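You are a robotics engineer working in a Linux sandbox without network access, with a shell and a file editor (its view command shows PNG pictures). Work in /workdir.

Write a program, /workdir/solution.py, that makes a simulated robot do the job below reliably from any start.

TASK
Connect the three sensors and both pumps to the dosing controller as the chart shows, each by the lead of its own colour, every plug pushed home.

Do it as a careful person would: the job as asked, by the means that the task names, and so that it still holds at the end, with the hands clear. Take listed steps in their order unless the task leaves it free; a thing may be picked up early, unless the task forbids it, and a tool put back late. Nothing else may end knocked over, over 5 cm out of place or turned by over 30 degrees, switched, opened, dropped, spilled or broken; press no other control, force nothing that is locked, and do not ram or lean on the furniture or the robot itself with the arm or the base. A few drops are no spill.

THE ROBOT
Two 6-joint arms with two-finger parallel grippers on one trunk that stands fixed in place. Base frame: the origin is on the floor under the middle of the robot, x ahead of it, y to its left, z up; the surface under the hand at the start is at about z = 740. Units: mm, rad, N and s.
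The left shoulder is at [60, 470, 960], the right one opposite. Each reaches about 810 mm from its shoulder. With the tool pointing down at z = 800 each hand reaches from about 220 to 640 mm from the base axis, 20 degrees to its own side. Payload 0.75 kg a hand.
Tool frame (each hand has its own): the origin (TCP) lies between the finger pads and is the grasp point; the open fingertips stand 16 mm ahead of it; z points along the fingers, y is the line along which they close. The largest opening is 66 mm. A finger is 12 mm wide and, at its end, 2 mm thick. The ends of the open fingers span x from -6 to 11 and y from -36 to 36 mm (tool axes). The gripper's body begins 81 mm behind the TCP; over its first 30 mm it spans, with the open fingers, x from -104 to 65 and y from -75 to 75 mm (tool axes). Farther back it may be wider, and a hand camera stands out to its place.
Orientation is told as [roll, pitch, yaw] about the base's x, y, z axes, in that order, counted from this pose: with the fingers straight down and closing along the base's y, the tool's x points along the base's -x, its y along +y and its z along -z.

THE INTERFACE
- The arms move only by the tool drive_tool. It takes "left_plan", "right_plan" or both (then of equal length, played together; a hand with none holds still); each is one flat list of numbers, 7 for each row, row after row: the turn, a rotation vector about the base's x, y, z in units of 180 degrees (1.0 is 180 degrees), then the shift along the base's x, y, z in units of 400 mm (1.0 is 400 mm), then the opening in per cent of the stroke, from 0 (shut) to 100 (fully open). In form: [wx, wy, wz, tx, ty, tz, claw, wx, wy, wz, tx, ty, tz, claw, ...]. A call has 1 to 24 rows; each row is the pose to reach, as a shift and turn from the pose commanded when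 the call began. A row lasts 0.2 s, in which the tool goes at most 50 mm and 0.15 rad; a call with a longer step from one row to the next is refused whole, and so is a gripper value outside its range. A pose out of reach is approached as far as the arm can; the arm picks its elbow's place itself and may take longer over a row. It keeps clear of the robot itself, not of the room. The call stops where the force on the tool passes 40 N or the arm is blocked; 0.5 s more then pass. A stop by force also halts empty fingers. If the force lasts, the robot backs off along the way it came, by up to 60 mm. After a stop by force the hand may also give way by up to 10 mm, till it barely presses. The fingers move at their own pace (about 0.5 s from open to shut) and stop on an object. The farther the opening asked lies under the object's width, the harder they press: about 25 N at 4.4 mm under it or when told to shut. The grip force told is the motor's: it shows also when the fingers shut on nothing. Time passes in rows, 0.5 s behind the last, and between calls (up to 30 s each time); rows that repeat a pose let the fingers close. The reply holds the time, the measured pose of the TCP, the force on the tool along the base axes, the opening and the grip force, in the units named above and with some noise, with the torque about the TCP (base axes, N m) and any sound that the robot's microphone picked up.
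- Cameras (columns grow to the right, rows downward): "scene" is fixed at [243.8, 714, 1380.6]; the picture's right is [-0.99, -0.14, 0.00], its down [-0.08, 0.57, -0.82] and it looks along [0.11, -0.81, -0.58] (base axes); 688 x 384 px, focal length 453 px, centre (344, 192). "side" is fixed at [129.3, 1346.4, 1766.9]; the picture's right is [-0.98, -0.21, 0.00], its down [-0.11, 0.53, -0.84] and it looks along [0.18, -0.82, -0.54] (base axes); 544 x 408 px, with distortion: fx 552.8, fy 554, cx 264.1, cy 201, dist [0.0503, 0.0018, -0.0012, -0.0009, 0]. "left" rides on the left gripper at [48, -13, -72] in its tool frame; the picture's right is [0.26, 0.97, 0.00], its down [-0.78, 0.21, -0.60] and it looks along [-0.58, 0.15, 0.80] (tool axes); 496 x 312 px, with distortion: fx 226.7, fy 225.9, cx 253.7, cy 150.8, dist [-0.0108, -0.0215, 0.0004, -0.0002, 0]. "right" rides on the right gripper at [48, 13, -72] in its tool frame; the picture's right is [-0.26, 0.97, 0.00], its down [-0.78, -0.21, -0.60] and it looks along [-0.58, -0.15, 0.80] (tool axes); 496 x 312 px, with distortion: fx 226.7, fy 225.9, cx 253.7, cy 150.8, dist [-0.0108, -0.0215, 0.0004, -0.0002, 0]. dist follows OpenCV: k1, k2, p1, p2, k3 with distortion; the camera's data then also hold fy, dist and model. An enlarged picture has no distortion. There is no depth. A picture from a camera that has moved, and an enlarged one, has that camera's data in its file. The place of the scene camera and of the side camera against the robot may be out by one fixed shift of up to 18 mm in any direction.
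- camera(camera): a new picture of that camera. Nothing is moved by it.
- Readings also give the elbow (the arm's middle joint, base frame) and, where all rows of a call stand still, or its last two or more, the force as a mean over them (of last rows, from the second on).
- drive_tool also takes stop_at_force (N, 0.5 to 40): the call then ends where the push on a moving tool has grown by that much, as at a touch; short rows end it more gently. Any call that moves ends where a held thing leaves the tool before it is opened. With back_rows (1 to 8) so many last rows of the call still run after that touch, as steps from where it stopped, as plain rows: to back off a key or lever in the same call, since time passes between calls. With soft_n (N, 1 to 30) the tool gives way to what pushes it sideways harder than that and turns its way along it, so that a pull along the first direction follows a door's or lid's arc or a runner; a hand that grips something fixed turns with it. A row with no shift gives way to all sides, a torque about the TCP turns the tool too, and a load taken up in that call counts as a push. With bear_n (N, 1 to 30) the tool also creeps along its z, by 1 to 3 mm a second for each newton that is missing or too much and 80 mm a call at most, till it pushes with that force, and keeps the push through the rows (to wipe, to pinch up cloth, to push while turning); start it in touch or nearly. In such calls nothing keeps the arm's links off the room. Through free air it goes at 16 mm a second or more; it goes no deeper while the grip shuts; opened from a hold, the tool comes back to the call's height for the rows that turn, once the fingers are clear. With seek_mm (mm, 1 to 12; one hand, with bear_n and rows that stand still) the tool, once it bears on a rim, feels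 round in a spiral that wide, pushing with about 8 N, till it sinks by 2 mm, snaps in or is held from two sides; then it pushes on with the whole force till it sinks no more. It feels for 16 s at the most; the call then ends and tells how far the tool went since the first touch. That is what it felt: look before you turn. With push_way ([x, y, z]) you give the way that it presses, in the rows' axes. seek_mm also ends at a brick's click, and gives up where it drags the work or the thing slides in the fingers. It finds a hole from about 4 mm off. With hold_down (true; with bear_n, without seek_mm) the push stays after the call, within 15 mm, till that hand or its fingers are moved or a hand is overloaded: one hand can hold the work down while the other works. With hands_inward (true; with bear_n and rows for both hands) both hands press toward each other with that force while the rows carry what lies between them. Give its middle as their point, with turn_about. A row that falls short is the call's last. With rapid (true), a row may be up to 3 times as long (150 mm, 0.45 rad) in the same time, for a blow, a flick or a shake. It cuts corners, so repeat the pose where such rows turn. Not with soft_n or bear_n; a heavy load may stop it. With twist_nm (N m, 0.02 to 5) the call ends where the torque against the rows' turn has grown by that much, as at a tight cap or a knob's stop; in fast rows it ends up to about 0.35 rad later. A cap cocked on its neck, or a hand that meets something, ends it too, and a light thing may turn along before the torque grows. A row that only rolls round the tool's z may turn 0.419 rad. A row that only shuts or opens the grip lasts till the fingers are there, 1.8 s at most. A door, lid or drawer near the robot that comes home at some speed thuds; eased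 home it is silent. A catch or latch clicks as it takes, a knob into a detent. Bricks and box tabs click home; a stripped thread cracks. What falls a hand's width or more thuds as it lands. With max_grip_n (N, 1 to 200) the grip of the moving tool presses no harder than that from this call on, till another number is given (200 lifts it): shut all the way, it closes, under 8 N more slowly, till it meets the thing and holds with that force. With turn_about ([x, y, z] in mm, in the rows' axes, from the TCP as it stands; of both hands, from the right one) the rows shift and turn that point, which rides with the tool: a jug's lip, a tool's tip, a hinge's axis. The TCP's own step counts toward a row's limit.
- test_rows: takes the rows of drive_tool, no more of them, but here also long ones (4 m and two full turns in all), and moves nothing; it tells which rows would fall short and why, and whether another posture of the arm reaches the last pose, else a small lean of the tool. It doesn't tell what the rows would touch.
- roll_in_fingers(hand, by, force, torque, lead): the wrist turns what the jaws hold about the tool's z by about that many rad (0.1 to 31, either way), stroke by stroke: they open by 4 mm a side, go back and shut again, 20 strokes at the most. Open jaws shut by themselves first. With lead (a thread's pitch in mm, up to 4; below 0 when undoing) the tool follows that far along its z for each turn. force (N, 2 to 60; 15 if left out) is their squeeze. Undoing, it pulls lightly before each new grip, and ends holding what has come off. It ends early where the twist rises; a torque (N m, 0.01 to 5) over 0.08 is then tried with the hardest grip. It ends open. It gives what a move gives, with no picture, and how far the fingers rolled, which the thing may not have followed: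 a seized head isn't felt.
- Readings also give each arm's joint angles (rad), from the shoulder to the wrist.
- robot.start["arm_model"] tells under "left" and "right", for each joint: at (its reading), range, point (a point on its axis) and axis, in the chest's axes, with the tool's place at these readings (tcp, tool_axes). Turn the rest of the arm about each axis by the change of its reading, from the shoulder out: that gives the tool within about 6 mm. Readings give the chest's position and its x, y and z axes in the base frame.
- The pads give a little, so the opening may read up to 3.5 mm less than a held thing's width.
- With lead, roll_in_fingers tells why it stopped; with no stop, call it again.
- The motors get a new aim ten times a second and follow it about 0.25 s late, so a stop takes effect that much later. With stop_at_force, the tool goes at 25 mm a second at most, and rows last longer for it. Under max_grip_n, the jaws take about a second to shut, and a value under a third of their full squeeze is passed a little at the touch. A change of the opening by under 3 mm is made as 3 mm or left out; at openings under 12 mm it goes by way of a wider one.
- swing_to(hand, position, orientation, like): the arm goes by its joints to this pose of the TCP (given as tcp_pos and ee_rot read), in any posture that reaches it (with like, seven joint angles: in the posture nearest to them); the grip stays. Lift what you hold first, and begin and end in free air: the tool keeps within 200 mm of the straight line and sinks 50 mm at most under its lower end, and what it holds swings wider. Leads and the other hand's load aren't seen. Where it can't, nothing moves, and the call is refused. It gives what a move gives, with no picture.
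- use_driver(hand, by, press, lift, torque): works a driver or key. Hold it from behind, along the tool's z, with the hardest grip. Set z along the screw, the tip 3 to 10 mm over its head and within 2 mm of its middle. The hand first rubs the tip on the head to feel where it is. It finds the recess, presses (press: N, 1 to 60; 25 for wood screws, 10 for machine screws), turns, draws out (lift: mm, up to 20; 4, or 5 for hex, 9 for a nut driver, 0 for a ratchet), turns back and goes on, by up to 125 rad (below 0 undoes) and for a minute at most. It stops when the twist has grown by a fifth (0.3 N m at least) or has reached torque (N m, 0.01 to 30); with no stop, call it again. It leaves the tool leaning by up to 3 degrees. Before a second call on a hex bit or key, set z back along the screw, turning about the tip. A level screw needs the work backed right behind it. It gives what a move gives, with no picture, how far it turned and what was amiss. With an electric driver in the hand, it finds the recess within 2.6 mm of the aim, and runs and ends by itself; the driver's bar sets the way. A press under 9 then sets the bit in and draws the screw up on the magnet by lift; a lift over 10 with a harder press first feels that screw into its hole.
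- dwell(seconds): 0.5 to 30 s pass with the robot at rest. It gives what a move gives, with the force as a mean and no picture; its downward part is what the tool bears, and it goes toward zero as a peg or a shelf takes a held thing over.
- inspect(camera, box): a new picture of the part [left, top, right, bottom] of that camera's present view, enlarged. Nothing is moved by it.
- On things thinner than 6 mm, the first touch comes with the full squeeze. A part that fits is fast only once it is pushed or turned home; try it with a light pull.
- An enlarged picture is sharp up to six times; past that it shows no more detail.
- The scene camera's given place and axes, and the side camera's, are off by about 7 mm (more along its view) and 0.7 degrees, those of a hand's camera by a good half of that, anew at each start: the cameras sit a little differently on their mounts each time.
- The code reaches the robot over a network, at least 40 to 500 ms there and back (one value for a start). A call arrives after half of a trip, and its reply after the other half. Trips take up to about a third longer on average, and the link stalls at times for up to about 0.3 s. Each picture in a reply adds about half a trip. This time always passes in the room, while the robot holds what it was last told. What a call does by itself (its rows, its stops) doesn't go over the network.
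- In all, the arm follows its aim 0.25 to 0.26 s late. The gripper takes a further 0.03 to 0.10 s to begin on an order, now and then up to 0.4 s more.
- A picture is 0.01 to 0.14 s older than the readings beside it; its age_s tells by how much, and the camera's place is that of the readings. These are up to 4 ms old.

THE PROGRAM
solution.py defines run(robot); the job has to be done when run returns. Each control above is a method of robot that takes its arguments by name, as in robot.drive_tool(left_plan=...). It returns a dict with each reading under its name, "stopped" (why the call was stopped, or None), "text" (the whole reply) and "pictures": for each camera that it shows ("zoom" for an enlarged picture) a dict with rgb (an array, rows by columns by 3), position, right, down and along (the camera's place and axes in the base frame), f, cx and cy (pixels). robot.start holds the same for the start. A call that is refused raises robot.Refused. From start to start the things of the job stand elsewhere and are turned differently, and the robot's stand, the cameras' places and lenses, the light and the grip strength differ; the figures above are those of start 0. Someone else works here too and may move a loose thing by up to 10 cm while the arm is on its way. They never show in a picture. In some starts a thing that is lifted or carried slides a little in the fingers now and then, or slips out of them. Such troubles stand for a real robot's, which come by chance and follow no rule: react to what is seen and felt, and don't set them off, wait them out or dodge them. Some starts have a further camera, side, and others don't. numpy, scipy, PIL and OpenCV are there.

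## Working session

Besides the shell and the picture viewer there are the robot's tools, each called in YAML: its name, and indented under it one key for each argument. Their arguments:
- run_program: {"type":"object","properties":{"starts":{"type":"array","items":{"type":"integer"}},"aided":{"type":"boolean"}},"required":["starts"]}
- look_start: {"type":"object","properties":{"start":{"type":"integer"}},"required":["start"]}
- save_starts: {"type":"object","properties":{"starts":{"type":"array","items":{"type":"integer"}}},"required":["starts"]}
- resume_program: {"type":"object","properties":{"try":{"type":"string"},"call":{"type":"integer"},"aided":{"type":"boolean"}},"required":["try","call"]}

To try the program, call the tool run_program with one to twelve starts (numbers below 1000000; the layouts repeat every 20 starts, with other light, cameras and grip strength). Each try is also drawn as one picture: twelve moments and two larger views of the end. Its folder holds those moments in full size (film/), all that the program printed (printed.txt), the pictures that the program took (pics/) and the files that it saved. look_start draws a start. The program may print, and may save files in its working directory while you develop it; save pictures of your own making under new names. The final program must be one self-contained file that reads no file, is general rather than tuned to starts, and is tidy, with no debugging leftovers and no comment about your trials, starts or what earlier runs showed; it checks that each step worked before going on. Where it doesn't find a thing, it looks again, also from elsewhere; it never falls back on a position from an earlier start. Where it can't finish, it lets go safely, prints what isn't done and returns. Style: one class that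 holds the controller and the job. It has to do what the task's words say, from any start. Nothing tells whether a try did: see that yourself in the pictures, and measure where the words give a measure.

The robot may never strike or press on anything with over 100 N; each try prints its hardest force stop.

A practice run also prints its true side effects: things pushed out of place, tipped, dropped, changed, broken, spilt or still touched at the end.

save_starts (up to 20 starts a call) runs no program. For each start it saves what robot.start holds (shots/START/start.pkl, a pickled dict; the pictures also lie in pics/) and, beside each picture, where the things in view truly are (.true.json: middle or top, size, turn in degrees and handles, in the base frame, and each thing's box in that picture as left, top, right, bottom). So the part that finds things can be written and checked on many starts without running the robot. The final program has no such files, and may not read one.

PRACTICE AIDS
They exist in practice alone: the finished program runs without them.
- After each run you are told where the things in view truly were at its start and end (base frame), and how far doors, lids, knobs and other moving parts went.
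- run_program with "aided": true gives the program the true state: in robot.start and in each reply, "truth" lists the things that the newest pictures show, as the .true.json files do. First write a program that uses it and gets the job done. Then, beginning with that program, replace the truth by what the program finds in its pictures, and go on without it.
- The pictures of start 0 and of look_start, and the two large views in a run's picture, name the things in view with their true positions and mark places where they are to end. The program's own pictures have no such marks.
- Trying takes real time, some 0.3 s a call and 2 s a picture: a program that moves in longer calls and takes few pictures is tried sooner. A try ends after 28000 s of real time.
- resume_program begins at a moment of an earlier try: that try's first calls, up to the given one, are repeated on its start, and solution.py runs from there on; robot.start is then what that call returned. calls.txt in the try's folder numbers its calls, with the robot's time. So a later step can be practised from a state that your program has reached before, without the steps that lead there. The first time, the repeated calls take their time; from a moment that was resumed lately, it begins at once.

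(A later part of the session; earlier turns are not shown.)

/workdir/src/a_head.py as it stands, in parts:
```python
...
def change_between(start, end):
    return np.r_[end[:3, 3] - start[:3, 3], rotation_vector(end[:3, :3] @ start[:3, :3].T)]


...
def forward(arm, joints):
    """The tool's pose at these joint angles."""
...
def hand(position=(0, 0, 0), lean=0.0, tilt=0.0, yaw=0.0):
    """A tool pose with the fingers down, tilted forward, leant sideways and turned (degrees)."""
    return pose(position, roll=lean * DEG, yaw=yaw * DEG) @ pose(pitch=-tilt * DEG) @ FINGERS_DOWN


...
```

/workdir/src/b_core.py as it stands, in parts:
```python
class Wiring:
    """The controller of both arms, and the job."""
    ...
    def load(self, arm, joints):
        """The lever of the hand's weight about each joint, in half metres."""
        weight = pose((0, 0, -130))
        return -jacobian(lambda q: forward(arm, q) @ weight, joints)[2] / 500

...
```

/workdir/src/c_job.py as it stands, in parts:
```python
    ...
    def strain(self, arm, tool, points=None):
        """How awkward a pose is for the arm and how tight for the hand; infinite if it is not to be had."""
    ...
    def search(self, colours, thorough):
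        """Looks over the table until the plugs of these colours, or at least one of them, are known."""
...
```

View /workdir/runs/010_start11/film.png

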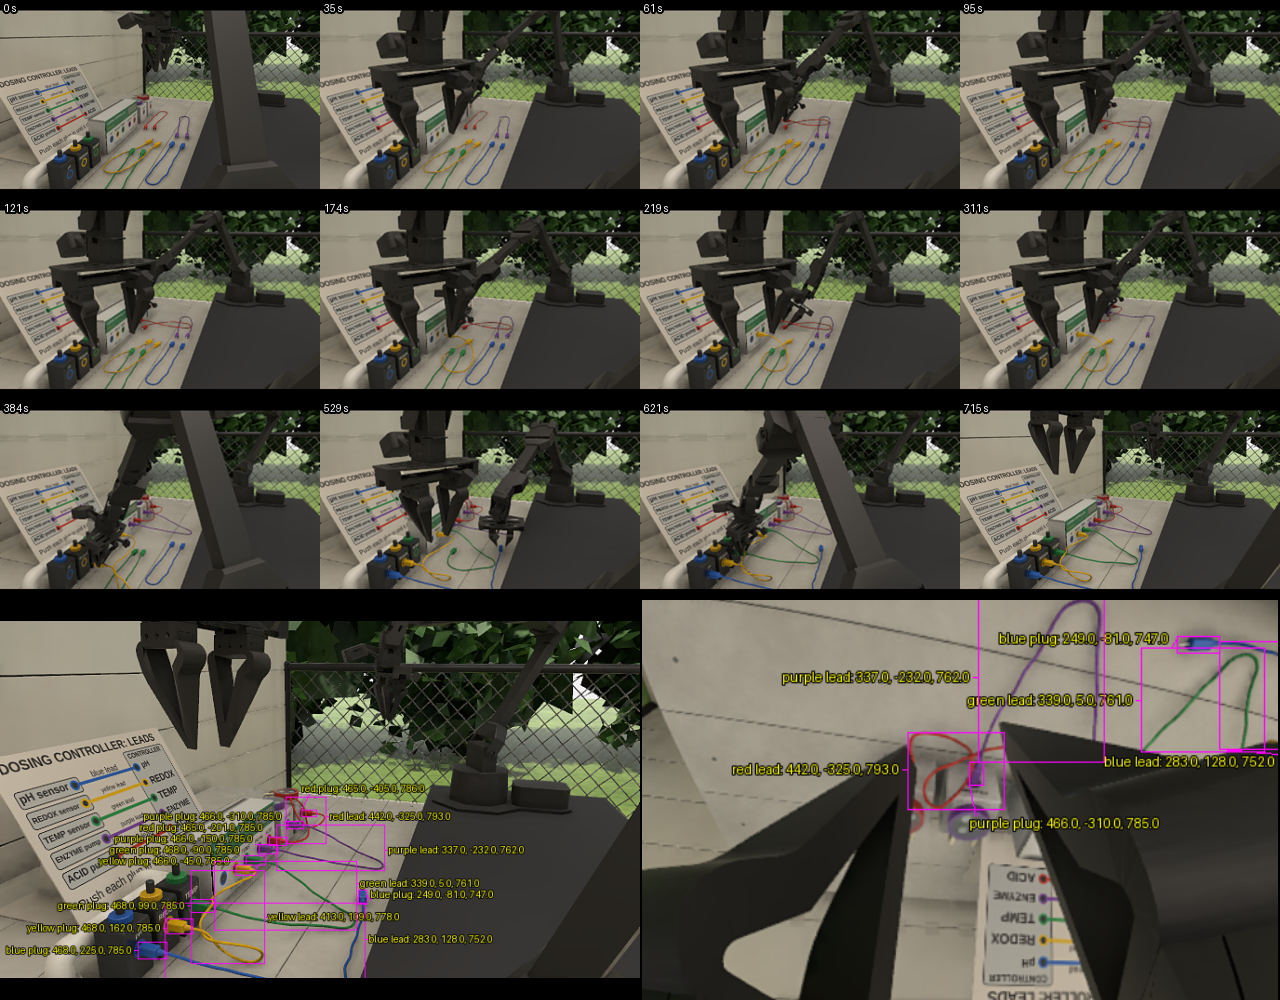

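```bash
cd /workdir; grep -v "^    move" runs/010_start0/dbg.txt | cut -c1-150 | awk '/^PLAN.*puc/{p=1} p' | grep -vE "rings" | head -90
```

```text
PLAN c372 t665.2 puc right pu(315,-105,745 h111 q1.00 c0.0*) lean 0 tilt 22 cost 0.8
  close v71 pu(315,-104,746 h110 q1.00 c0.0*) 0 28
  jaws 0 -> 12.9 25.1
  held v72 q0.81 n1 change [0.8 0.  1.5] [-0.3 -2.8 -2. ]
 INSERT c383 puc roll 10
  held v74 q0.71 n30 change [-0.4  0.1 -0. ] [-0.6 -2.8  1.5]
  push from [-8.   1.   0.3] aim (0, 0.2)
   press c391 f0 want [-5.  -0.   0.2] tip [-5.   0.6  0.9] F [-11.9, -12.4, 2.0]
   press c392 f0 want [-2.  -0.   0.2] tip [-2.5 -0.4  0.1] F [-12.4, -12.4, 1.8]
   press c393 f0 want [ 0.5 -0.   0.2] tip [0.8 0.1 0.7] F [-13.0, -12.5, 1.7]
   press c394 f0 want [ 3.8 -0.   0.2] tip [ 3.4  0.3 -0.6] F [-10.3, -8.3, 5.6]
   press c395 f0 want [ 6.4 -0.   0.2] tip [ 3.9  0.7 -0.9] F [-14.1, -12.9, 6.9]
   press c396 f4 want [ 5.1 -0.6  1.1] tip [ 3.8  0.3 -0.7] F [-0.6, 2.5, -5.5]
   press c397 f8 want [ 5.  -0.9  1.8] tip [ 3.8  0.2 -0.5] F [4.9, 10.2, -6.6]
   press c398 f10 want [ 5.  -1.   2.3] tip [ 3.8 -0.3 -0.5] F [0.0, 7.1, -10.0]
   press c399 f10 want [ 5.  -0.7  2.9] tip [ 3.4 -0.7  1.1] F [-15.2, -10.2, -8.6]
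  PUSH False
  held v75 q0.75 n30 change [ 0.8 -0.2 -1.3] [0.7 1.3 0.1]
  push from [-6.9 -0.  -2.2] aim (0, 0.2)
   press c406 f0 want [-3.9 -0.   0.2] tip [-2.9 -1.7 -1.1] F [-10.6, -12.4, 2.5]
   press c407 f0 want [0.1 0.  0.2] tip [ 0.5 -0.1 -1.1] F [-13.2, -13.2, 2.6]
   press c408 f0 want [ 3.5 -0.   0.2] tip [ 3.   0.1 -0.6] F [-15.5, -15.0, 3.5]
   press c409 f0 want [6.  0.  0.2] tip [ 3.9  0.1 -0.8] F [-17.5, -16.7, 4.3]
   press c410 f0 want [ 6.9 -0.   0.2] tip [ 4.9  0.2 -0.9] F [-10.4, -7.8, 6.9]
   press c411 f0 want [ 7.4  0.2 -0.9] tip [ 5.   0.3 -1.2] F [-21.3, -19.7, 8.6]
   press c412 f6 want [ 7.5  0.3 -1.2] tip [ 7.1  0.3 -1.6] F [-22.4, -15.9, 7.1]
   press c413 f6 want [ 9.6  0.3 -1.6] tip [ 7.9  0.7 -2.6] F [-27.9, -20.0, 7.9]
   press c414 f12 want [10.4  0.7 -2.6] tip [ 8.8  1.  -3.6] F [-16.2, -5.3, 10.5]
   press c415 f12 want [11.3  1.  -3.6] tip [ 9.   1.  -3.9] F [-22.9, -12.1, 9.2]
  !! c416 t741.5 ['stopped in row 4 (right hand): the force on the tool passed its limit at 40 N (the readings are from after the stop); the commanded
   press c416 f18 want [11.5  1.  -3.9] tip [ 8.9  1.2 -4. ] F [-1.8, -1.3, 3.1]
  PUSH False
  held v76 q0.72 n30 change [-2.   0.4  1.8] [-0.7 -2.9 -0.5]
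  held v77 q0.73 n30 change [ 0.6 -0.2 -0.9] [ 0.3 -2.9  0.3]
  push from [-7.  -0.3 -0.8] aim (0, -1.0)
   press c427 f0 want [-4.  0. -1.] tip [-5.  -1.1 -0.4] F [-14.0, -12.6, 1.9]
   press c428 f0 want [-2.  0. -1.] tip [-2.5 -0.4 -0.5] F [-14.7, -13.5, 1.4]
   press c429 f0 want [ 0.5 -0.  -1. ] tip [ 0.5 -0.7 -0.6] F [-13.9, -14.6, 2.3]
   press c430 f0 want [ 3.5 -0.  -1. ] tip [ 1.4 -0.2 -0.8] F [-14.4, -13.9, 1.1]
   press c431 f0 want [ 4.4 -0.  -1. ] tip [ 1.8 -0.2 -0.9] F [-16.9, -14.7, 1.4]
   press c432 f4 want [ 3.   0.2 -1.1] tip [ 3.1 -0.4 -0.8] F [14.5, 17.3, -4.7]
   press c433 f4 want [ 4.3  0.2 -1.1] tip [ 3.2 -0.3 -1. ] F [-18.6, -15.7, 1.5]
   press c434 f8 want [ 4.4  0.4 -1.2] tip [ 5.9 -0.3 -0.7] F [-12.3, -5.6, 4.8]
   press c435 f8 want [ 8.4 -0.3 -0.7] tip [ 6.  -0.3 -0.7] F [-23.8, -17.0, 4.5]
   press c436 f14 want [ 8.5 -0.3 -0.7] tip [ 7.  -0.4 -0.9] F [-7.4, 2.0, 5.6]
   press c437 f14 want [ 9.5 -0.4 -0.9] tip [ 9.4 -0.4 -1.1] F [-28.3, -16.2, 3.3]
  !! c438 t779.2 ['stopped in row 3 (right hand): the force on the tool passed its limit at 40 N (the readings are from after the stop); the commanded
   press c438 f14 want [11.9 -0.4 -1.1] tip [ 9.2 -0.2 -1.2] F [7.4, 7.6, 4.7]
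  PUSH False
  held v78 q0.75 n7 change [-0.1  0.   0.2] [0.2 0.6 0.2]
  push from [-8.5  1.4  1.6] aim (1.0, 0.2)
   press c445 f0 want [-5.5  1.   0.2] tip [-5.5  0.6  1. ] F [-11.8, -11.3, 1.3]
   press c446 f0 want [-2.5  1.   0.2] tip [-0.7  2.4  0.9] F [-11.4, -9.2, 1.8]
   press c447 f0 want [2.3 1.  0.2] tip [1.8 1.8 0.1] F [-14.1, -14.4, 1.7]
   press c448 f0 want [4.8 1.  0.2] tip [ 2.2  2.6 -1.6] F [-9.8, -7.7, 8.3]
   press c449 f4 want [ 3.4 -0.3  1.6] tip [ 3.1  0.2 -1.6] F [14.9, 18.5, -7.2]
   press c450 f4 want [ 4.3 -0.3  1.6] tip [ 1.3 -0.2  2.5] F [2.1, 5.7, -8.5]
   press c451 f8 want [ 2.5  0.7 -0.2] tip [ 4.2 -0.4  1.8] F [7.1, 10.8, 0.1]
   press c452 f8 want [ 6.7 -0.4  1.8] tip [ 5.  -0.5  1.5] F [-23.8, -16.3, 4.9]
  !! c453 t808.1 ['stopped in row 6 (right hand): the force on the tool passed its limit at 40 N (the readings are from after the stop); the commanded
   press c453 f14 want [ 7.5 -0.5  1.5] tip [ 6.5 -0.1  0.9] F [4.0, 4.4, 3.0]
  PUSH False
  held v79 q0.81 n1 change [-0.  -0.1 -0.5] [-1.   4.  -0.9]
  push from [-6.3 -1.5 -1.2] aim (-1.0, 0.2)
   press c460 f0 want [-3.3 -1.   0.2] tip [-3.8 -2.7 -0.2] F [12.5, 13.2, -4.8]
   press c461 f0 want [-0.8 -1.   0.2] tip [-1.3 -0.5 -1.2] F [-12.0, -12.9, 1.9]
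   press c462 f0 want [ 1.7 -1.   0.2] tip [ 1.5 -0.6 -1.5] F [-17.8, -14.1, 7.7]
   press c463 f0 want [ 4.5 -1.   0.2] tip [ 3.2 -0.1 -1.1] F [-16.8, -15.0, 3.9]
   press c464 f0 want [ 6.2 -1.   0.2] tip [ 3.9 -0.2 -1.2] F [-18.7, -15.8, 5.0]
   press c465 f4 want [ 5.1 -1.7  1.3] tip [ 2.1 -0.4 -1. ] F [12.7, 18.6, -6.9]
   press c466 f8 want [ 3.3 -2.1  2.2] tip [ 2.5 -0.4 -1. ] F [11.9, 18.5, -7.5]
   press c467 f10 want [ 3.7 -2.6  3.2] tip [ 2.3 -0.5 -0.8] F [7.5, 14.9, -11.0]
   press c468 f10 want [ 3.5 -3.   4. ] tip [ 2.2 -1.3  0.5] F [5.7, 13.6, -12.1]
  PUSH False
XX c470 t842.2 insert: the plug does not go in
 LAY c471 puc
  jaws 30 -> 30.0 0.1
  table v80 pu(436,-45,745 h15 q1.00 c0.0*)
PLAN c478 t856.4 puc right pu(436,-45,745 h15 q1.00 c0.0*) lean 0 tilt 22 cost 0.8
  close v81 pu(436,-46,746 h15 q1.00 c0.0*) 0 28
  jaws 0 -> 12.9 24.6
  held v82 q0.71 n30 change [-2.2  0.   0.6] [0.4 0.1 0.1]
 INSERT c488 puc roll 10
  held v84 q0.74 n30 change [0.  0.  0.3] [-0.6  0.8 -0.1]
  push from [-7.4 -0.7 -0.1] aim (0, 0.2)
   press c496 f0 want [-4.4 -0.   0.2] tip [-3.3  1.5  1.4] F [2.5, 2.7, 3.1]
   press c497 f0 want [-0.3 -0.   0.2] tip [0.6 0.7 0.7] F [-11.9, -12.7, 2.0]
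   press c498 f0 want [ 3.6 -0.   0.2] tip [ 2.3  0.1 -0.4] F [-15.1, -15.2, 2.9]
   press c499 f0 want [ 5.3 -0.   0.2] tip [ 3.3  0.4 -0.7] F [-16.8, -16.9, 3.6]
   press c500 f0 want [ 6.3 -0.   0.2] tip [ 3.7  0.4 -0.7] F [-20.8, -20.4, 6.4]
```

```bash
cd /workdir; grep -E "press|push|PUSH|INSERT|held|!!" runs/010_start11/dbg.txt | cut -c1-130 | awk '/INSERT/{n++} n==1||n==3||n==9' | sed 's/   press //; s/want //'
```

```text
 INSERT c43 rec roll 0
  held v18 q0.77 n1 change [ 0.3 -0.1 -0.7] [-0.9 -3.3  0.3]
  push from [-6.9  0.3  1.1] aim (0, 0.2)
c51 f0 [-3.9  0.   0.2] tip [-4.7 -0.1  0.2] F [-9.1, -5.3, 1.9]
c52 f0 [-1.7  0.   0.2] tip [-1.  -0.7 -0.1] F [-4.9, -4.4, 3.0]
c53 f0 [2.  0.  0.2] tip [ 1.1 -0.1 -0.1] F [-10.4, -6.8, 1.9]
c54 f0 [4.1 0.  0.2] tip [ 2.6  0.1 -0.5] F [-5.2, -2.6, 4.1]
c55 f0 [5.6 0.  0.2] tip [ 3.2  0.  -0.7] F [-13.5, -7.7, 3.8]
c56 f4 [ 4.4 -0.   0.9] tip [ 3.2 -0.2 -0.5] F [9.9, 11.1, -6.0]
c57 f8 [4.4 0.1 1.4] tip [3.4 0.1 0.4] F [-9.5, -2.6, -11.0]
c58 f10 [4.6 0.  1.2] tip [3.8 0.1 0. ] F [2.8, 8.1, -6.6]
c59 f10 [ 5.  -0.   1.4] tip [3.8 0.1 0.4] F [-12.1, -1.1, -11.6]
  PUSH False
  held v19 q0.79 n1 change [ 0.2 -0.1 -0.4] [ 0.  -0.5 -0. ]
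  push from [-6.6 -0.5 -0.2] aim (0, 0.2)
c66 f0 [-3.6  0.   0.2] tip [-4.5  1.   0.8] F [-9.7, -6.6, 2.4]
c67 f0 [-1.5  0.   0.2] tip [-3.2  0.8  0.6] F [-10.2, -6.8, 1.5]
c68 f0 [-0.2  0.   0.2] tip [-2.3  1.3  0.5] F [-9.6, -6.4, 1.9]
c69 f0 [0.7 0.  0.2] tip [-0.9  1.6  0.4] F [-9.4, -5.7, 2.3]
c70 f0 [2.1 0.  0.2] tip [0.3 1.4 0. ] F [-9.1, -7.1, 2.7]
c71 f0 [3.3 0.  0.2] tip [ 1.8  0.1 -0.7] F [-10.0, -7.1, 4.1]
c72 f0 [4.8 0.  0.2] tip [ 2.4  0.2 -0.5] F [-12.6, -8.6, 3.5]
c73 f4 [ 3.6 -0.2  0.8] tip [ 3.2  0.2 -0. ] F [0.1, 1.8, -9.9]
c74 f8 [ 4.4 -0.3  0.9] tip [ 3.6  0.1 -0.2] F [5.6, 8.0, -7.7]
c75 f10 [ 4.8 -0.4  1.3] tip [ 3.7 -0.   0.4] F [-5.5, 1.2, -12.5]
c76 f10 [ 4.9 -0.3  1.1] tip [3.7 0.  0.6] F [-9.4, -0.8, -9.3]
  PUSH False
  held v20 q0.76 n6 change [-0.3  0.1  0.2] [0.2 1.7 0. ]
  push from [-7.4 -0.2 -0.9] aim (0, 1.2)
c83 f0 [-4.4  0.   1.2] tip [-4.4 -0.1  0.2] F [7.7, 4.4, -6.0]
c84 f0 [-1.4 -0.   1.2] tip [-2.   1.   0.3] F [-8.2, -5.5, 3.9]
c85 f0 [ 1.  -0.   1.2] tip [0.2 0.9 0.1] F [-10.4, -6.6, 1.9]
c86 f0 [ 3.2 -0.   1.2] tip [ 2.1  0.1 -0.9] F [-10.5, -8.0, 2.4]
c87 f0 [5.1 0.  1.2] tip [ 2.3  0.2 -0.9] F [-10.7, -6.1, 0.8]
c88 f4 [ 3.5 -0.2  2.8] tip [ 3.1  0.1 -0.8] F [8.8, 10.0, -7.8]
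c89 f8 [ 4.3 -0.3  4.5] tip [ 2.6 -0.1  0.4] F [-7.5, -1.6, -15.3]
c90 f10 [ 3.8 -0.2  5.1] tip [3.2 0.1 0.2] F [5.3, 9.5, -8.7]
c91 f10 [ 4.4 -0.3  5.9] tip [3.  0.  0.4] F [-7.9, -0.8, -15.2]
  PUSH False
  held v21 q0.75 n13 change [-0.3  0.1  0.2] [-0.1  3.2 -0.1]
  push from [-6.8 -0.9 -1.5] aim (0, -1.0)
c98 f0 [-3.8  0.  -1. ] tip [-5.   0.9  0.1] F [10.2, 6.9, -5.8]
c99 f0 [-2.  0. -1.] tip [-1.7  0.6  0.3] F [-7.4, -6.0, 4.7]
c100 f0 [ 1.3  0.  -1. ] tip [ 0.3  0.6 -0.9] F [-8.3, -6.7, 2.0]
c101 f0 [ 3.3  0.  -1. ] tip [ 2.   0.1 -1.2] F [-12.6, -9.2, 3.7]
c102 f0 [ 5.  0. -1.] tip [ 3.   0.1 -1.3] F [-13.7, -9.4, 6.4]
c103 f0 [ 6.  0. -1.] tip [ 3.7  0.2 -1.3] F [-15.3, -9.3, 5.8]
c104 f4 [ 4.9 -0.2 -0.8] tip [ 3.8  0.2 -1.2] F [-9.6, -4.3, 4.5]
c105 f8 [ 5.  -0.3 -0.6] tip [ 4.7  0.1 -0.8] F [3.0, 7.1, -8.1]
c106 f14 [ 7.2  0.1 -0.8] tip [ 6.2  0.1 -0.9] F [-21.7, -9.5, 5.8]
c107 f14 [ 8.7  0.1 -0.9] tip [ 6.5  0.1 -1. ] F [-22.5, -8.5, 7.3]
  !! c108 t146.2 ['heard: snap']
c108 f20 [ 9.   0.1 -1. ] tip [10.7  0.  -1.3] F [-19.1, -6.1, 4.4]
  PUSH True
  held v25 q0.81 n1 change [-0.6  0.4  0.3] [ 0.1 -0.6  0.1]
 INSERT c165 red roll -20
  held v33 q0.64 n30 change [ 2.4 -0.8 -1.5] [-0.4 -3.3  0.7]
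  held v34 q0.64 n30 change [ 4.5 -0.4 -1.4] [-0.1  6.1 -0. ]
  held v35 q0.62 n30 change [-4.5  0.4  0.8] [-0.  -6.3  0.1]
  held v36 q0.62 n30 change [-0.5  0.1  0.3] [-0.6  0.6 -0.1]
  push from [-7.8 -0.1 -0.4] aim (0, -1.0)
c185 f0 [-4.8  0.  -1. ] tip [-2.7  0.1 -0.3] F [-3.7, -1.0, 3.7]
c186 f0 [ 0.3  0.  -1. ] tip [-0.2  0.1 -1.9] F [-7.9, -2.9, 5.5]
c187 f0 [ 2.8 -0.  -1. ] tip [ 2.  -0.6 -1.4] F [-11.9, -3.9, 7.7]
c188 f0 [ 5.  0. -1.] tip [ 3.8 -1.1 -0.9] F [-14.4, -3.2, 8.5]
c189 f0 [ 6.8  0.  -1. ] tip [ 4.8 -0.7 -1.2] F [-15.8, -4.3, 10.8]
c190 f0 [ 7.3 -0.7 -1.2] tip [ 6.2 -0.8 -1. ] F [-16.5, -2.3, 11.0]
c191 f0 [ 8.7 -0.8 -1. ] tip [ 6.7 -0.8 -0.9] F [-16.5, -1.3, 12.1]
c192 f6 [ 9.2 -0.8 -0.9] tip [ 9.  -0.5 -1.1] F [-18.0, -3.9, 9.7]
  !! c193 t269.7 ['heard: snap']
c193 f6 [11.5 -0.5 -1.1] tip [10.5 -0.9 -1.2] F [-17.6, -3.6, 7.1]
  PUSH True
  held v40 q0.80 n1 change [-1.   0.5  1.4] [ 0.2 -2.8 -1.4]
 INSERT c404 grd roll 0
  held v76 q0.77 n1 change [ 1.1 -0.  -1.2] [-0.1 -3.  -0. ]
  push from [-6.7 -0.3 -1.2] aim (0, 0.2)
c412 f0 [-3.7 -0.   0.2] tip [-4.7 -0.4 -0.5] F [-11.8, 1.3, 1.1]
c413 f0 [-1.7 -0.   0.2] tip [-3.  -0.4 -0.7] F [-11.9, 0.2, 1.6]
c414 f0 [0.  0.  0.2] tip [-1.7 -0.9 -1.6] F [-12.3, 0.2, 0.9]
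c415 f0 [ 1.3 -0.   0.2] tip [-1.3 -0.9 -1.2] F [-13.2, 0.8, 1.4]
c416 f4 [-0.1  0.8  1.3] tip [ 0.8 -1.6  3.4] F [7.9, -22.9, -6.8]
c417 f4 [2.  0.8 1.3] tip [ 1.4 -1.   1.3] F [-14.3, 0.0, 0.6]
c418 f8 [2.6 1.5 0.4] tip [ 1.6 -0.9  1.1] F [-13.5, -5.2, 0.3]
c419 f10 [ 2.8  2.3 -0.3] tip [ 2.7  1.1 -0.3] F [1.2, -20.7, 2.6]
c420 f10 [ 3.9  2.3 -0.3] tip [ 3.8 -0.  -0.6] F [-16.2, -0.6, -0.7]
c421 f10 [ 5.   2.3 -0.3] tip [ 4.  -0.1  0.1] F [-5.3, -14.3, -11.9]
c422 f10 [ 5.2  2.4 -0.2] tip [ 4.6  0.  -0.2] F [6.1, -27.0, -7.9]
c423 f16 [ 7.1  0.  -0.2] tip [ 8.8  0.3 -0.5] F [-22.1, 1.8, 1.7]
c424 f16 [11.3  0.3 -0.5] tip [ 9.8  0.2 -0.4] F [-27.4, 5.4, 4.3]
c425 f16 [12.3  0.2 -0.4] tip [10.5 -0.3 -1.1] F [-24.3, 0.2, 7.7]
c426 f22 [13.  -0.3 -1.1] tip [11.7 -0.5 -1.4] F [-33.5, 6.5, 7.6]
c427 f22 [14.2 -0.5 -1.4] tip [12.  -0.5 -1.4] F [-33.6, 6.9, 8.2]
  !! c428 t592.7 ['stopped in row 3 (left hand): the force on the tool passed its limit at 40 N (the readings are from after the s
c428 f28 [14.5 -0.5 -1.4] tip [13.2 -1.1 -1.8] F [2.2, -3.7, 3.2]
  PUSH False
  held v77 q0.75 n30 change [-0.8 -0.   0.5] [-0.4 -1.5  1.5]
  push from [-9.4 -1.   0.9] aim (0, 0.2)
c435 f0 [-6.4 -0.   0.2] tip [-7.8 -0.8  0.2] F [-12.1, 1.9, 0.8]
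c436 f0 [-4.8 -0.   0.2] tip [-6.4 -0.8  0.6] F [-8.8, -0.9, 3.2]
c437 f0 [-3.4 -0.   0.2] tip [-5.3 -0.8  0.1] F [-11.4, 2.0, 2.6]
c438 f0 [-2.3 -0.   0.2] tip [-4.9 -1.  -0.1] F [-11.4, 1.0, 2.7]
c439 f0 [-1.9 -0.   0.2] tip [-4.6 -1.1  0.3] F [-11.0, 1.8, 1.0]
c440 f0 [-1.6 -0.   0.2] tip [-4.1 -1.   0.3] F [-10.4, -0.5, 2.6]
c441 f0 [-1.1 -0.   0.2] tip [-3.7 -1.   0.5] F [-9.6, -0.3, 0.9]
c442 f0 [-0.7 -0.   0.2] tip [-2.2 -1.6  0. ] F [-13.3, 2.7, 1.3]
c443 f0 [ 0.8 -0.   0.2] tip [-1.9 -1.5 -0.2] F [-12.9, 2.3, 0.5]
c444 f0 [ 1.1 -0.   0.2] tip [-1.3 -1.5 -0.6] F [-13.5, 3.9, 1.6]
c445 f4 [-0.1  1.2  0.9] tip [ 0.3 -0.9  1.4] F [10.8, -23.7, -5.9]
c446 f4 [1.5 1.2 0.9] tip [ 1.7 -0.5  1.5] F [-14.4, 0.9, 0.8]
c447 f4 [2.9 1.2 0.9] tip [ 1.8 -0.5  1.4] F [-13.1, 1.2, 0.7]
c448 f8 [ 3.   1.6 -0.1] tip [ 4.3  0.7 -1.4] F [3.0, -17.9, 6.3]
c449 f8 [ 6.8  0.7 -1.4] tip [ 6.3  0.5 -1.1] F [-19.5, 5.5, 2.8]
c450 f8 [ 8.8  0.5 -1.1] tip [ 9.4  0.6 -1.1] F [-20.7, 6.6, 4.2]
c451 f8 [11.9  0.6 -1.1] tip [ 9.8  0.6 -1.2] F [-21.0, 4.1, 2.9]
c452 f14 [12.3  0.6 -1.2] tip [10.6  0.7 -1.2] F [-23.2, 3.4, 2.9]
  !! c453 t625.6 ['heard: snap']
c453 f20 [13.1  0.7 -1.2] tip [15.7  0.8 -0.8] F [-26.1, 4.6, 3.1]
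  PUSH True
```

```bash
cd /workdir; cut -c1-230 runs/010_start0/dbg.txt | awk '/^PLAN.*blc/{p=1} /^PLAN.*puc/{p=0} p' | tail -42; grep -n "" runs/010_start0/calls.txt | sed -n '362,368p' | cut -c1-300
```

```text
PLAN c336 t601.5 blc left bl(259,2,746 h-120 q1.00 c0.0*) lean 0 tilt 22 cost 0.4
    move left c337 t605.0 to [260.9   4.6 805.6] err [-3.1  1.3 -5.8] [ 0.9  0.5 -0.5] F [7.6, -13.8, -4.8] 
  close v65 bl(260,1,746 h-120 q1.00 c0.0*) 0 28
    move left c339 t607.3 to [261.3   3.1 787.9] err [1.3 0.3 3.9] [-0.4 -0.1 -0.1] F [1.1, -2.8, 4.4] 
    move left c340 t608.7 to [261.3   3.1 773.9] err [ 0.2 -0.8 -0. ] [-0.3 -0.1 -0.1] F [-4.3, 7.7, 4.0] 
    move left c341 t610.3 to [261.3   3.1 764.9] err [-0.4 -0.1 -0.1] [ 0.2 -0.2 -0.1] F [-3.4, 8.3, 5.6] 
    move left c342 t611.8 to [261.3   3.1 757.9] err [-0.7 -0.3  1.8] [-0.2 -0.1  0.2] F [4.0, -4.7, 8.6] 
  jaws 0 -> 12.9 24.9
    move left c344 t616.6 to [247.8   3.2 827.9] err [ 0.5 -1.3 -0.4] [ 0.1  0.1 -0.2] F [7.7, -13.1, -4.5] via
  held v66 q0.94 n1 change [-1.6 -0.1  1.5] [ 0.1 -4.2  0.4]
 INSERT c345 blc roll 0
    move left c346 t622.4 to [461.1  98.5 827.6] err [-0.7 -3.5 -1.4] [-0.7 -0.9 -0.4] F [-11.5, 12.2, 1.4] 
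  rings v67 {'yed': 20, 'blc': 24, 'grc': 21} local [ 0.1 -0.  -0.1] [ 0. -0.  0.] row [531.    7.8   2. ] -0.44
    move left c348 t624.8 to [475.1  98.4 802.6] err [-0.  -0.2 -1.5] [-0.3 -0.2  0.3] F [-9.7, 11.0, 3.6] 
    move left c349 t626.1 to [483.1  98.3 797.8] err [ 0.4 -0.5 -0.4] [-0.1 -0.1 -0.1] F [-11.6, 12.9, 1.4] 
    move left c350 t627.5 to [490.1  98.3 797.8] err [ 0.5 -0.3 -0. ] [-0.  -0.1 -0.2] F [-13.4, 12.1, 1.3] 
    move left c351 t628.9 to [496.1  98.2 797.8] err [-0.2 -0.4  0.1] [-0.  0. -0.] F [-13.2, 12.5, 2.8] 
  rings v68 {'blc': 26} local [ 0.6 -0.3 -0.2] [-0.  -0.  -0.1] row [531.    7.8   2. ] -0.44
  held v68 q0.77 n1 change [ 0.   0.  -0.3] [-0.3  0.8 -0.3]
  push from [-6.6 -0.9 -0.6] aim (0, 0.2)
   press c353 f0 want [-3.6 -0.   0.2] tip [-3.5 -0.9 -0. ] F [-5.7, 6.7, 3.6]
   press c354 f0 want [-0.5  0.   0.2] tip [-0.4  0.1  0.8] F [-13.6, 11.7, 1.8]
   press c355 f0 want [2.6 0.  0.2] tip [ 1.5 -0.4  0.7] F [-12.7, 11.0, 1.8]
   press c356 f0 want [4.5 0.  0.2] tip [ 2.8 -0.  -0.4] F [-14.0, 13.5, 2.0]
   press c357 f0 want [5.8 0.  0.2] tip [ 3.8  0.1 -0.7] F [-15.6, 13.2, 2.5]
   press c358 f0 want [6.8 0.  0.2] tip [ 4.1  0.1 -0.8] F [-12.4, 9.9, 2.7]
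   press c359 f6 want [ 6.6  0.1 -0.8] tip [ 5.9 -0.1 -0.8] F [-9.7, 3.9, 3.7]
   press c360 f6 want [ 8.4 -0.1 -0.8] tip [ 7.5  0.1 -0.9] F [-15.2, 8.8, 1.2]
   press c361 f6 want [10.   0.1 -0.9] tip [ 8.9 -0.2 -0.7] F [-19.7, 13.9, 2.4]
   press c362 f6 want [11.4 -0.2 -0.7] tip [ 9.1 -0.3 -0.7] F [-21.3, 14.1, 3.4]
   press c363 f12 want [11.6 -0.3 -0.7] tip [10.1 -0.  -0.9] F [-18.5, 8.7, 4.7]
   press c364 f12 want [12.6 -0.  -0.9] tip [10.7 -0.  -0.9] F [-29.2, 16.3, 3.5]
  !! c365 t650.5 ['heard: snap']
   press c365 f18 want [13.2 -0.  -0.9] tip [14.  -0.2 -0.7] F [-23.1, 11.7, 2.1]
  PUSH True
  jaws 30 -> 30.0 0.1
    move left c368 t656.7 to [499.4  98.4 850.9] err [-0.6 -1.7  0.6] [ 0.2 -0.2 -0.2] F [14.4, -13.3, -3.6] via
  rings v69 {'grd': 23, 'blc': 26, 'yec': 29, 'grc': 17} local [-0.2  0.   0.1] [-0. -0.  0.] row [531.    7.8   2. ] -0.44
 HOME v69 blc True q0.68 [-0.8  0.2 -0.1] [ 2.8 -0.1  0.5]
    move left c370 t661.2 to [ 250.  380. 1000.] err [ 0.8 -2.9  9.7] [-1.2 -1.4 -0.2] F [8.8, -6.1, 3.3] 
    move right c371 t665.2 to [ 310.9 -111.1  882.3] err [-2.  -0.7 -7.7] [-1.3  0.2  0.3] F [-6.0, -12.7, -0.3] 
  table v70 pu(315,-105,745 h111 q1.00 c0.0*)
362:362 647.2 s drive_tool
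363:363 648.5 s drive_tool
364:364 650.5 s drive_tool
365:365 652.7 s drive_tool
366:366 654.3 s drive_tool
367:367 656.7 s drive_tool
368:368 657.2 s inspect
```

```bash
cd /workdir; cat src/a_head.py > solution.py; printf '\n\n' >> solution.py; cat src/b_core.py src/c_job.py >> solution.py; cat >> solution.py <<'E'

import pickle, time
def run(robot):
    j = Wiring(robot); out = []; t0 = time.time()
    rng = np.random.default_rng(0)
    def test(arm, tools):
        start = forward(arm, arm.command); rows = []
        for tool in tools:
            c = change_between(start, tool); rows += [*c[3:] / np.pi, *c[:3] / 400, 45]
        return robot.test_rows(**{arm.name + "_plan": [float(x) for x in rows]})
    arm = j.arms["left"]
    for x, yaw in ((247, -75), (200, -75), (200, 0)):
        r = test(arm, [hand((x, -79, z), 0, 22, yaw) for z in np.linspace(900, 757, 12)])
        print(x, yaw, {k: v for k, v in r.items() if k != "text" and not k.startswith(("left", "right", "chest"))}, r["text"][:900], time.time() - t0)
E
python3 -m py_compile solution.py
```

```text
(no output)
```

run_program:
  starts: [11]

```text
start 11: the program ran to its end; ended at 0 s after 3 calls; force stops 0; side effects: none; picture: runs/011_start11/film.png
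truly, at the start (base frame, mm): blue lead middle [277.0, 37.0, 743.0]; blue plug middle [247.0, -99.0, 747.0], turned -121.0 degrees; blue plug middle [287.0, -102.0, 747.0], turned -92.0 degrees; yellow lead middle [400.0, 38.0, 744.0]; yellow plug middle [337.0, -83.0, 747.0], turned 82.0 degrees; yellow plug middle [375.0, -96.0, 747.0], turned 44.0 degrees; green lead middle [377.0, 130.0, 743.0]; green plug middle [366.0, -9.0, 747.0], turned 95.0 degrees; green plug middle [406.0, -7.0, 747.0], turned -85.0 degrees; purple lead middle [290.0, -321.0, 743.0]; purple plug middle [249.0, -190.0, 747.0], turned -23.0 degrees; purple plug middle [288.0, -183.0, 747.0], turned -15.0 degrees; red lead middle [429.0, -363.0, 743.0]; red plug middle [400.0, -234.0, 747.0], turned 114.0 degrees; red plug middle [439.0, -224.0, 747.0], turned 92.0 degrees
truly, at the end (base frame, mm): blue lead middle [277.0, 37.0, 743.0]; blue plug middle [247.0, -99.0, 747.0], turned -121.0 degrees; blue plug middle [287.0, -102.0, 747.0], turned -92.0 degrees; yellow lead middle [400.0, 38.0, 744.0]; yellow plug middle [337.0, -83.0, 747.0], turned 82.0 degrees; yellow plug middle [375.0, -96.0, 747.0], turned 44.0 degrees; green lead middle [377.0, 130.0, 743.0]; green plug middle [366.0, -9.0, 747.0], turned 95.0 degrees; green plug middle [406.0, -7.0, 747.0], turned -85.0 degrees; purple lead middle [290.0, -321.0, 743.0]; purple plug middle [249.0, -190.0, 747.0], turned -23.0 degrees; purple plug middle [288.0, -183.0, 747.0], turned -15.0 degrees; red lead middle [429.0, -363.0, 743.0]; red plug middle [400.0, -234.0, 747.0], turned 114.0 degrees; red plug middle [439.0, -224.0, 747.0], turned 92.0 degrees
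247 -75 {'stopped': None, 'pictures': {}} left hand would fall short: row 11, 12 (row 11: the arm would meet the robot's body; short by 16.0 mm and 0.0 rad; no clear posture reaches the last pose from here; it does with the tool turned by [-0.07, 0.227, -0.105] rad about the base axes) 0.39311647415161133
200 -75 {'stopped': None, 'pictures': {}} left hand would fall short: row 6, 7, 8, 9, 10, 11, 12 (row 6: the arm would meet the robot's body; short by 9.0 mm and 0.0 rad; no clear posture reaches the last pose from here) 0.7607951164245605
200 0 {'stopped': None, 'pictures': {}} left hand would fall short: row 8, 9, 10, 11, 12 (row 8: the arm would meet the robot's body; short by 5.0 mm and 0.0 rad; no clear posture reaches the last pose from here) 1.076871633529663
```

```bash
cd /workdir; cat src/a_head.py > solution.py; printf '\n\n' >> solution.py; cat src/b_core.py src/c_job.py >> solution.py; cat >> solution.py <<'E'

import pickle, time, re
def run(robot):
    j = Wiring(robot); out = []; t0 = time.time()
    rng = np.random.default_rng(0)
    def test(arm, tools, opening):
        start = forward(arm, arm.command); rows = []
        for tool in tools:
            c = change_between(start, tool); rows += [*c[3:] / np.pi, *c[:3] / 400, opening / 0.66]
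        return robot.test_rows(**{arm.name + "_plan": [float(x) for x in rows]})["text"]
    while len(out) < 700:
        arm = j.arms["left"]
        x, y, yaw = rng.uniform(150, 290), rng.uniform(-100, 450), rng.uniform(-180, 180)
        lean, tilt, opening = rng.uniform(-35, 35), rng.uniform(-15, 35), rng.choice([13, 28, 28, 60])
        if len(out) < 60: lean = tilt = 0; yaw = rng.choice([0, -90, -180 + 1, 90])
        tools = [hand((x, y, z), lean, tilt, yaw) for z in (920, 750)]
        if max(j.strain(arm, t) for t in tools) == np.inf: continue
        mid = hand((300, y, 1000), 0, 0, yaw / 2)
        out.append((x, y, yaw, lean, tilt, opening, test(arm, [mid] + tools, opening)))
    pickle.dump(out, open("probe.pkl", "wb"))
E
python3 -m py_compile solution.py
```

```text
(no output)
```

run_program:
  starts: [11]

```text
start 11: the program ran to its end; ended at 63 s after 700 calls; force stops 0; side effects: none; picture: runs/012_start11/film.png
truly, at the start (base frame, mm): blue lead middle [277.0, 37.0, 743.0]; blue plug middle [247.0, -99.0, 747.0], turned -121.0 degrees; blue plug middle [287.0, -102.0, 747.0], turned -92.0 degrees; yellow lead middle [400.0, 38.0, 744.0]; yellow plug middle [337.0, -83.0, 747.0], turned 82.0 degrees; yellow plug middle [375.0, -96.0, 747.0], turned 44.0 degrees; green lead middle [377.0, 130.0, 743.0]; green plug middle [366.0, -9.0, 747.0], turned 95.0 degrees; green plug middle [406.0, -7.0, 747.0], turned -85.0 degrees; purple lead middle [290.0, -321.0, 743.0]; purple plug middle [249.0, -190.0, 747.0], turned -23.0 degrees; purple plug middle [288.0, -183.0, 747.0], turned -15.0 degrees; red lead middle [429.0, -363.0, 743.0]; red plug middle [400.0, -234.0, 747.0], turned 114.0 degrees; red plug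 middle [439.0, -224.0, 747.0], turned 92.0 degrees
truly, at the end (base frame, mm): blue lead middle [277.0, 37.0, 743.0]; blue plug middle [247.0, -99.0, 747.0], turned -121.0 degrees; blue plug middle [287.0, -102.0, 747.0], turned -92.0 degrees; yellow lead middle [400.0, 38.0, 744.0]; yellow plug middle [337.0, -83.0, 747.0], turned 82.0 degrees; yellow plug middle [375.0, -96.0, 747.0], turned 44.0 degrees; green lead middle [377.0, 130.0, 743.0]; green plug middle [366.0, -9.0, 747.0], turned 95.0 degrees; green plug middle [406.0, -7.0, 747.0], turned -85.0 degrees; purple lead middle [290.0, -321.0, 743.0]; purple plug middle [249.0, -190.0, 747.0], turned -23.0 degrees; purple plug middle [288.0, -183.0, 747.0], turned -15.0 degrees; red lead middle [429.0, -363.0, 743.0]; red plug middle [400.0, -234.0, 747.0], turned 114.0 degrees; red plug middle [439.0, -224.0, 747.0], turned 92.0 degrees
```

```bash
cd /workdir; python3 - <<'E'
import pickle,re,glob,collections
o=pickle.load(open(glob.glob('runs/012*/probe.pkl')[0],'rb'))
print(collections.Counter(re.sub(r'[-\d.]+','#',p[-1])[:110] for p in o).most_common(12))
for p in sorted(o[:60],key=lambda p:(p[2],p[0])):
    m=re.search(r'row (\d+): (.*?); short by ([\d.]+)',p[-1])
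    print([round(float(x)) for x in p[:6]], m and (m[1],m[2][-12:],750+float(m[3])), end=' | ')
E
```

```text
[("left hand would fall short: row # (row #: the arm would meet the robot's body; short by # mm and # rad; no cle", 353), ('every row is in reach', 213), ('left hand would fall short: row #, # (row #: joint # at its end (# is at the shoulder); short by # mm and # ra', 69), ('left hand would fall short: row #, #, # (row #: the arm is stretched; short by # mm and # rad; no clear postur', 29), ('left hand would fall short: row #, # (row #: the arm is stretched; short by # mm and # rad; no clear posture r', 14), ('left hand would fall short: row # (row #: joint # at its end (# is at the shoulder); short by # mm and # rad; ', 8), ('left hand would fall short: row #, # (row #: the arm is stretched; short by # mm and # rad; another posture of', 5), ('left hand would fall short: row #, #, # (row #: the arm is stretched; short by # mm and # rad; another posture', 4), ('left hand would fall short: row # (row #: the arm is stretched; short by # mm and # rad; another posture of th', 2), ("left hand would fall short: row # (row #: the arm would meet the robot's body; short by # mm and # rad; anothe", 2), ("left hand would fall short: row #, # (row #: the arm would meet the robot's body; short by # mm and # rad; no ", 1)]
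[151, 101, -179, 0, 0, 60] ('3', "robot's body", 843.0) | [174, 223, -179, 0, 0, 28] ('3', "robot's body", 843.0) | [192, 132, -179, 0, 0, 28] ('3', "robot's body", 808.0) | [207, 9, -179, 0, 0, 60] None | [208, 304, -179, 0, 0, 13] None | [224, 25, -179, 0, 0, 28] None | [231, 231, -179, 0, 0, 28] None | [233, 86, -179, 0, 0, 28] None | [236, 111, -179, 0, 0, 60] None | [244, 318, -179, 0, 0, 28] None | [250, 255, -179, 0, 0, 13] None | [260, 206, -179, 0, 0, 13] None | [263, 208, -179, 0, 0, 60] None | [269, 352, -179, 0, 0, 13] None | [273, 347, -179, 0, 0, 60] None | [274, 24, -179, 0, 0, 60] None | [175, 113, -90, 0, 0, 28] ('3', "robot's body", 841.0) | [183, 312, -90, 0, 0, 28] ('3', "robot's body", 841.0) | [218, 389, -90, 0, 0, 28] ('3', "robot's body", 827.0) | [225, 347, -90, 0, 0, 28] ('3', "robot's body", 811.0) | [230, -48, -90, 0, 0, 13] ('1', 'is stretched', 776.0) | [231, 5, -90, 0, 0, 28] ('3', "robot's body", 797.0) | [242, 403, -90, 0, 0, 28] None | [246, 114, -90, 0, 0, 28] None | [247, 80, -90, 0, 0, 28] None | [255, 142, -90, 0, 0, 13] None | [282, -30, -90, 0, 0, 28] None | [288, 360, -90, 0, 0, 13] None | [156, 303, 0, 0, 0, 28] ('3', "robot's body", 844.0) | [160, -61, 0, 0, 0, 13] ('1', 'is stretched', 791.0) | [169, 72, 0, 0, 0, 28] ('3', "robot's body", 844.0) | [197, -17, 0, 0, 0, 60] ('3', "robot's body", 793.0) | [198, 137, 0, 0, 0, 28] ('3', "robot's body", 791.0) | [201, 130, 0, 0, 0, 13] ('3', "robot's body", 788.0) | [223, 135, 0, 0, 0, 13] ('3', "robot's body", 758.0) | [235, 301, 0, 0, 0, 28] ('3', "robot's body", 754.0) | [249, 334, 0, 0, 0, 28] None | [256, 182, 0, 0, 0, 28] None | [265, 222, 0, 0, 0, 28] None | [267, 317, 0, 0, 0, 13] None | [270, 36, 0, 0, 0, 60] None | [272, 160, 0, 0, 0, 28] None | [273, 181, 0, 0, 0, 13] None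 | [284, 103, 0, 0, 0, 60] None | [287, 224, 0, 0, 0, 28] None | [289, 330, 0, 0, 0, 60] None | [163, 218, 90, 0, 0, 28] ('3', "robot's body", 843.0) | [209, 222, 90, 0, 0, 28] ('3', "robot's body", 843.0) | [223, -51, 90, 0, 0, 28] ('1', 'is stretched', 779.0) | [239, 48, 90, 0, 0, 28] ('3', "robot's body", 771.0) | [244, 75, 90, 0, 0, 28] None | [254, 369, 90, 0, 0, 13] None | [255, -52, 90, 0, 0, 28] ('1', 'is stretched', 782.0) | [262, 408, 90, 0, 0, 13] None | [268, 133, 90, 0, 0, 28] None | [276, 221, 90, 0, 0, 13] None | [278, 162, 90, 0, 0, 28] None | [280, 432, 90, 0, 0, 60] None | [282, 10, 90, 0, 0, 28] None | [283, 153, 90, 0, 0, 13] None | 
```

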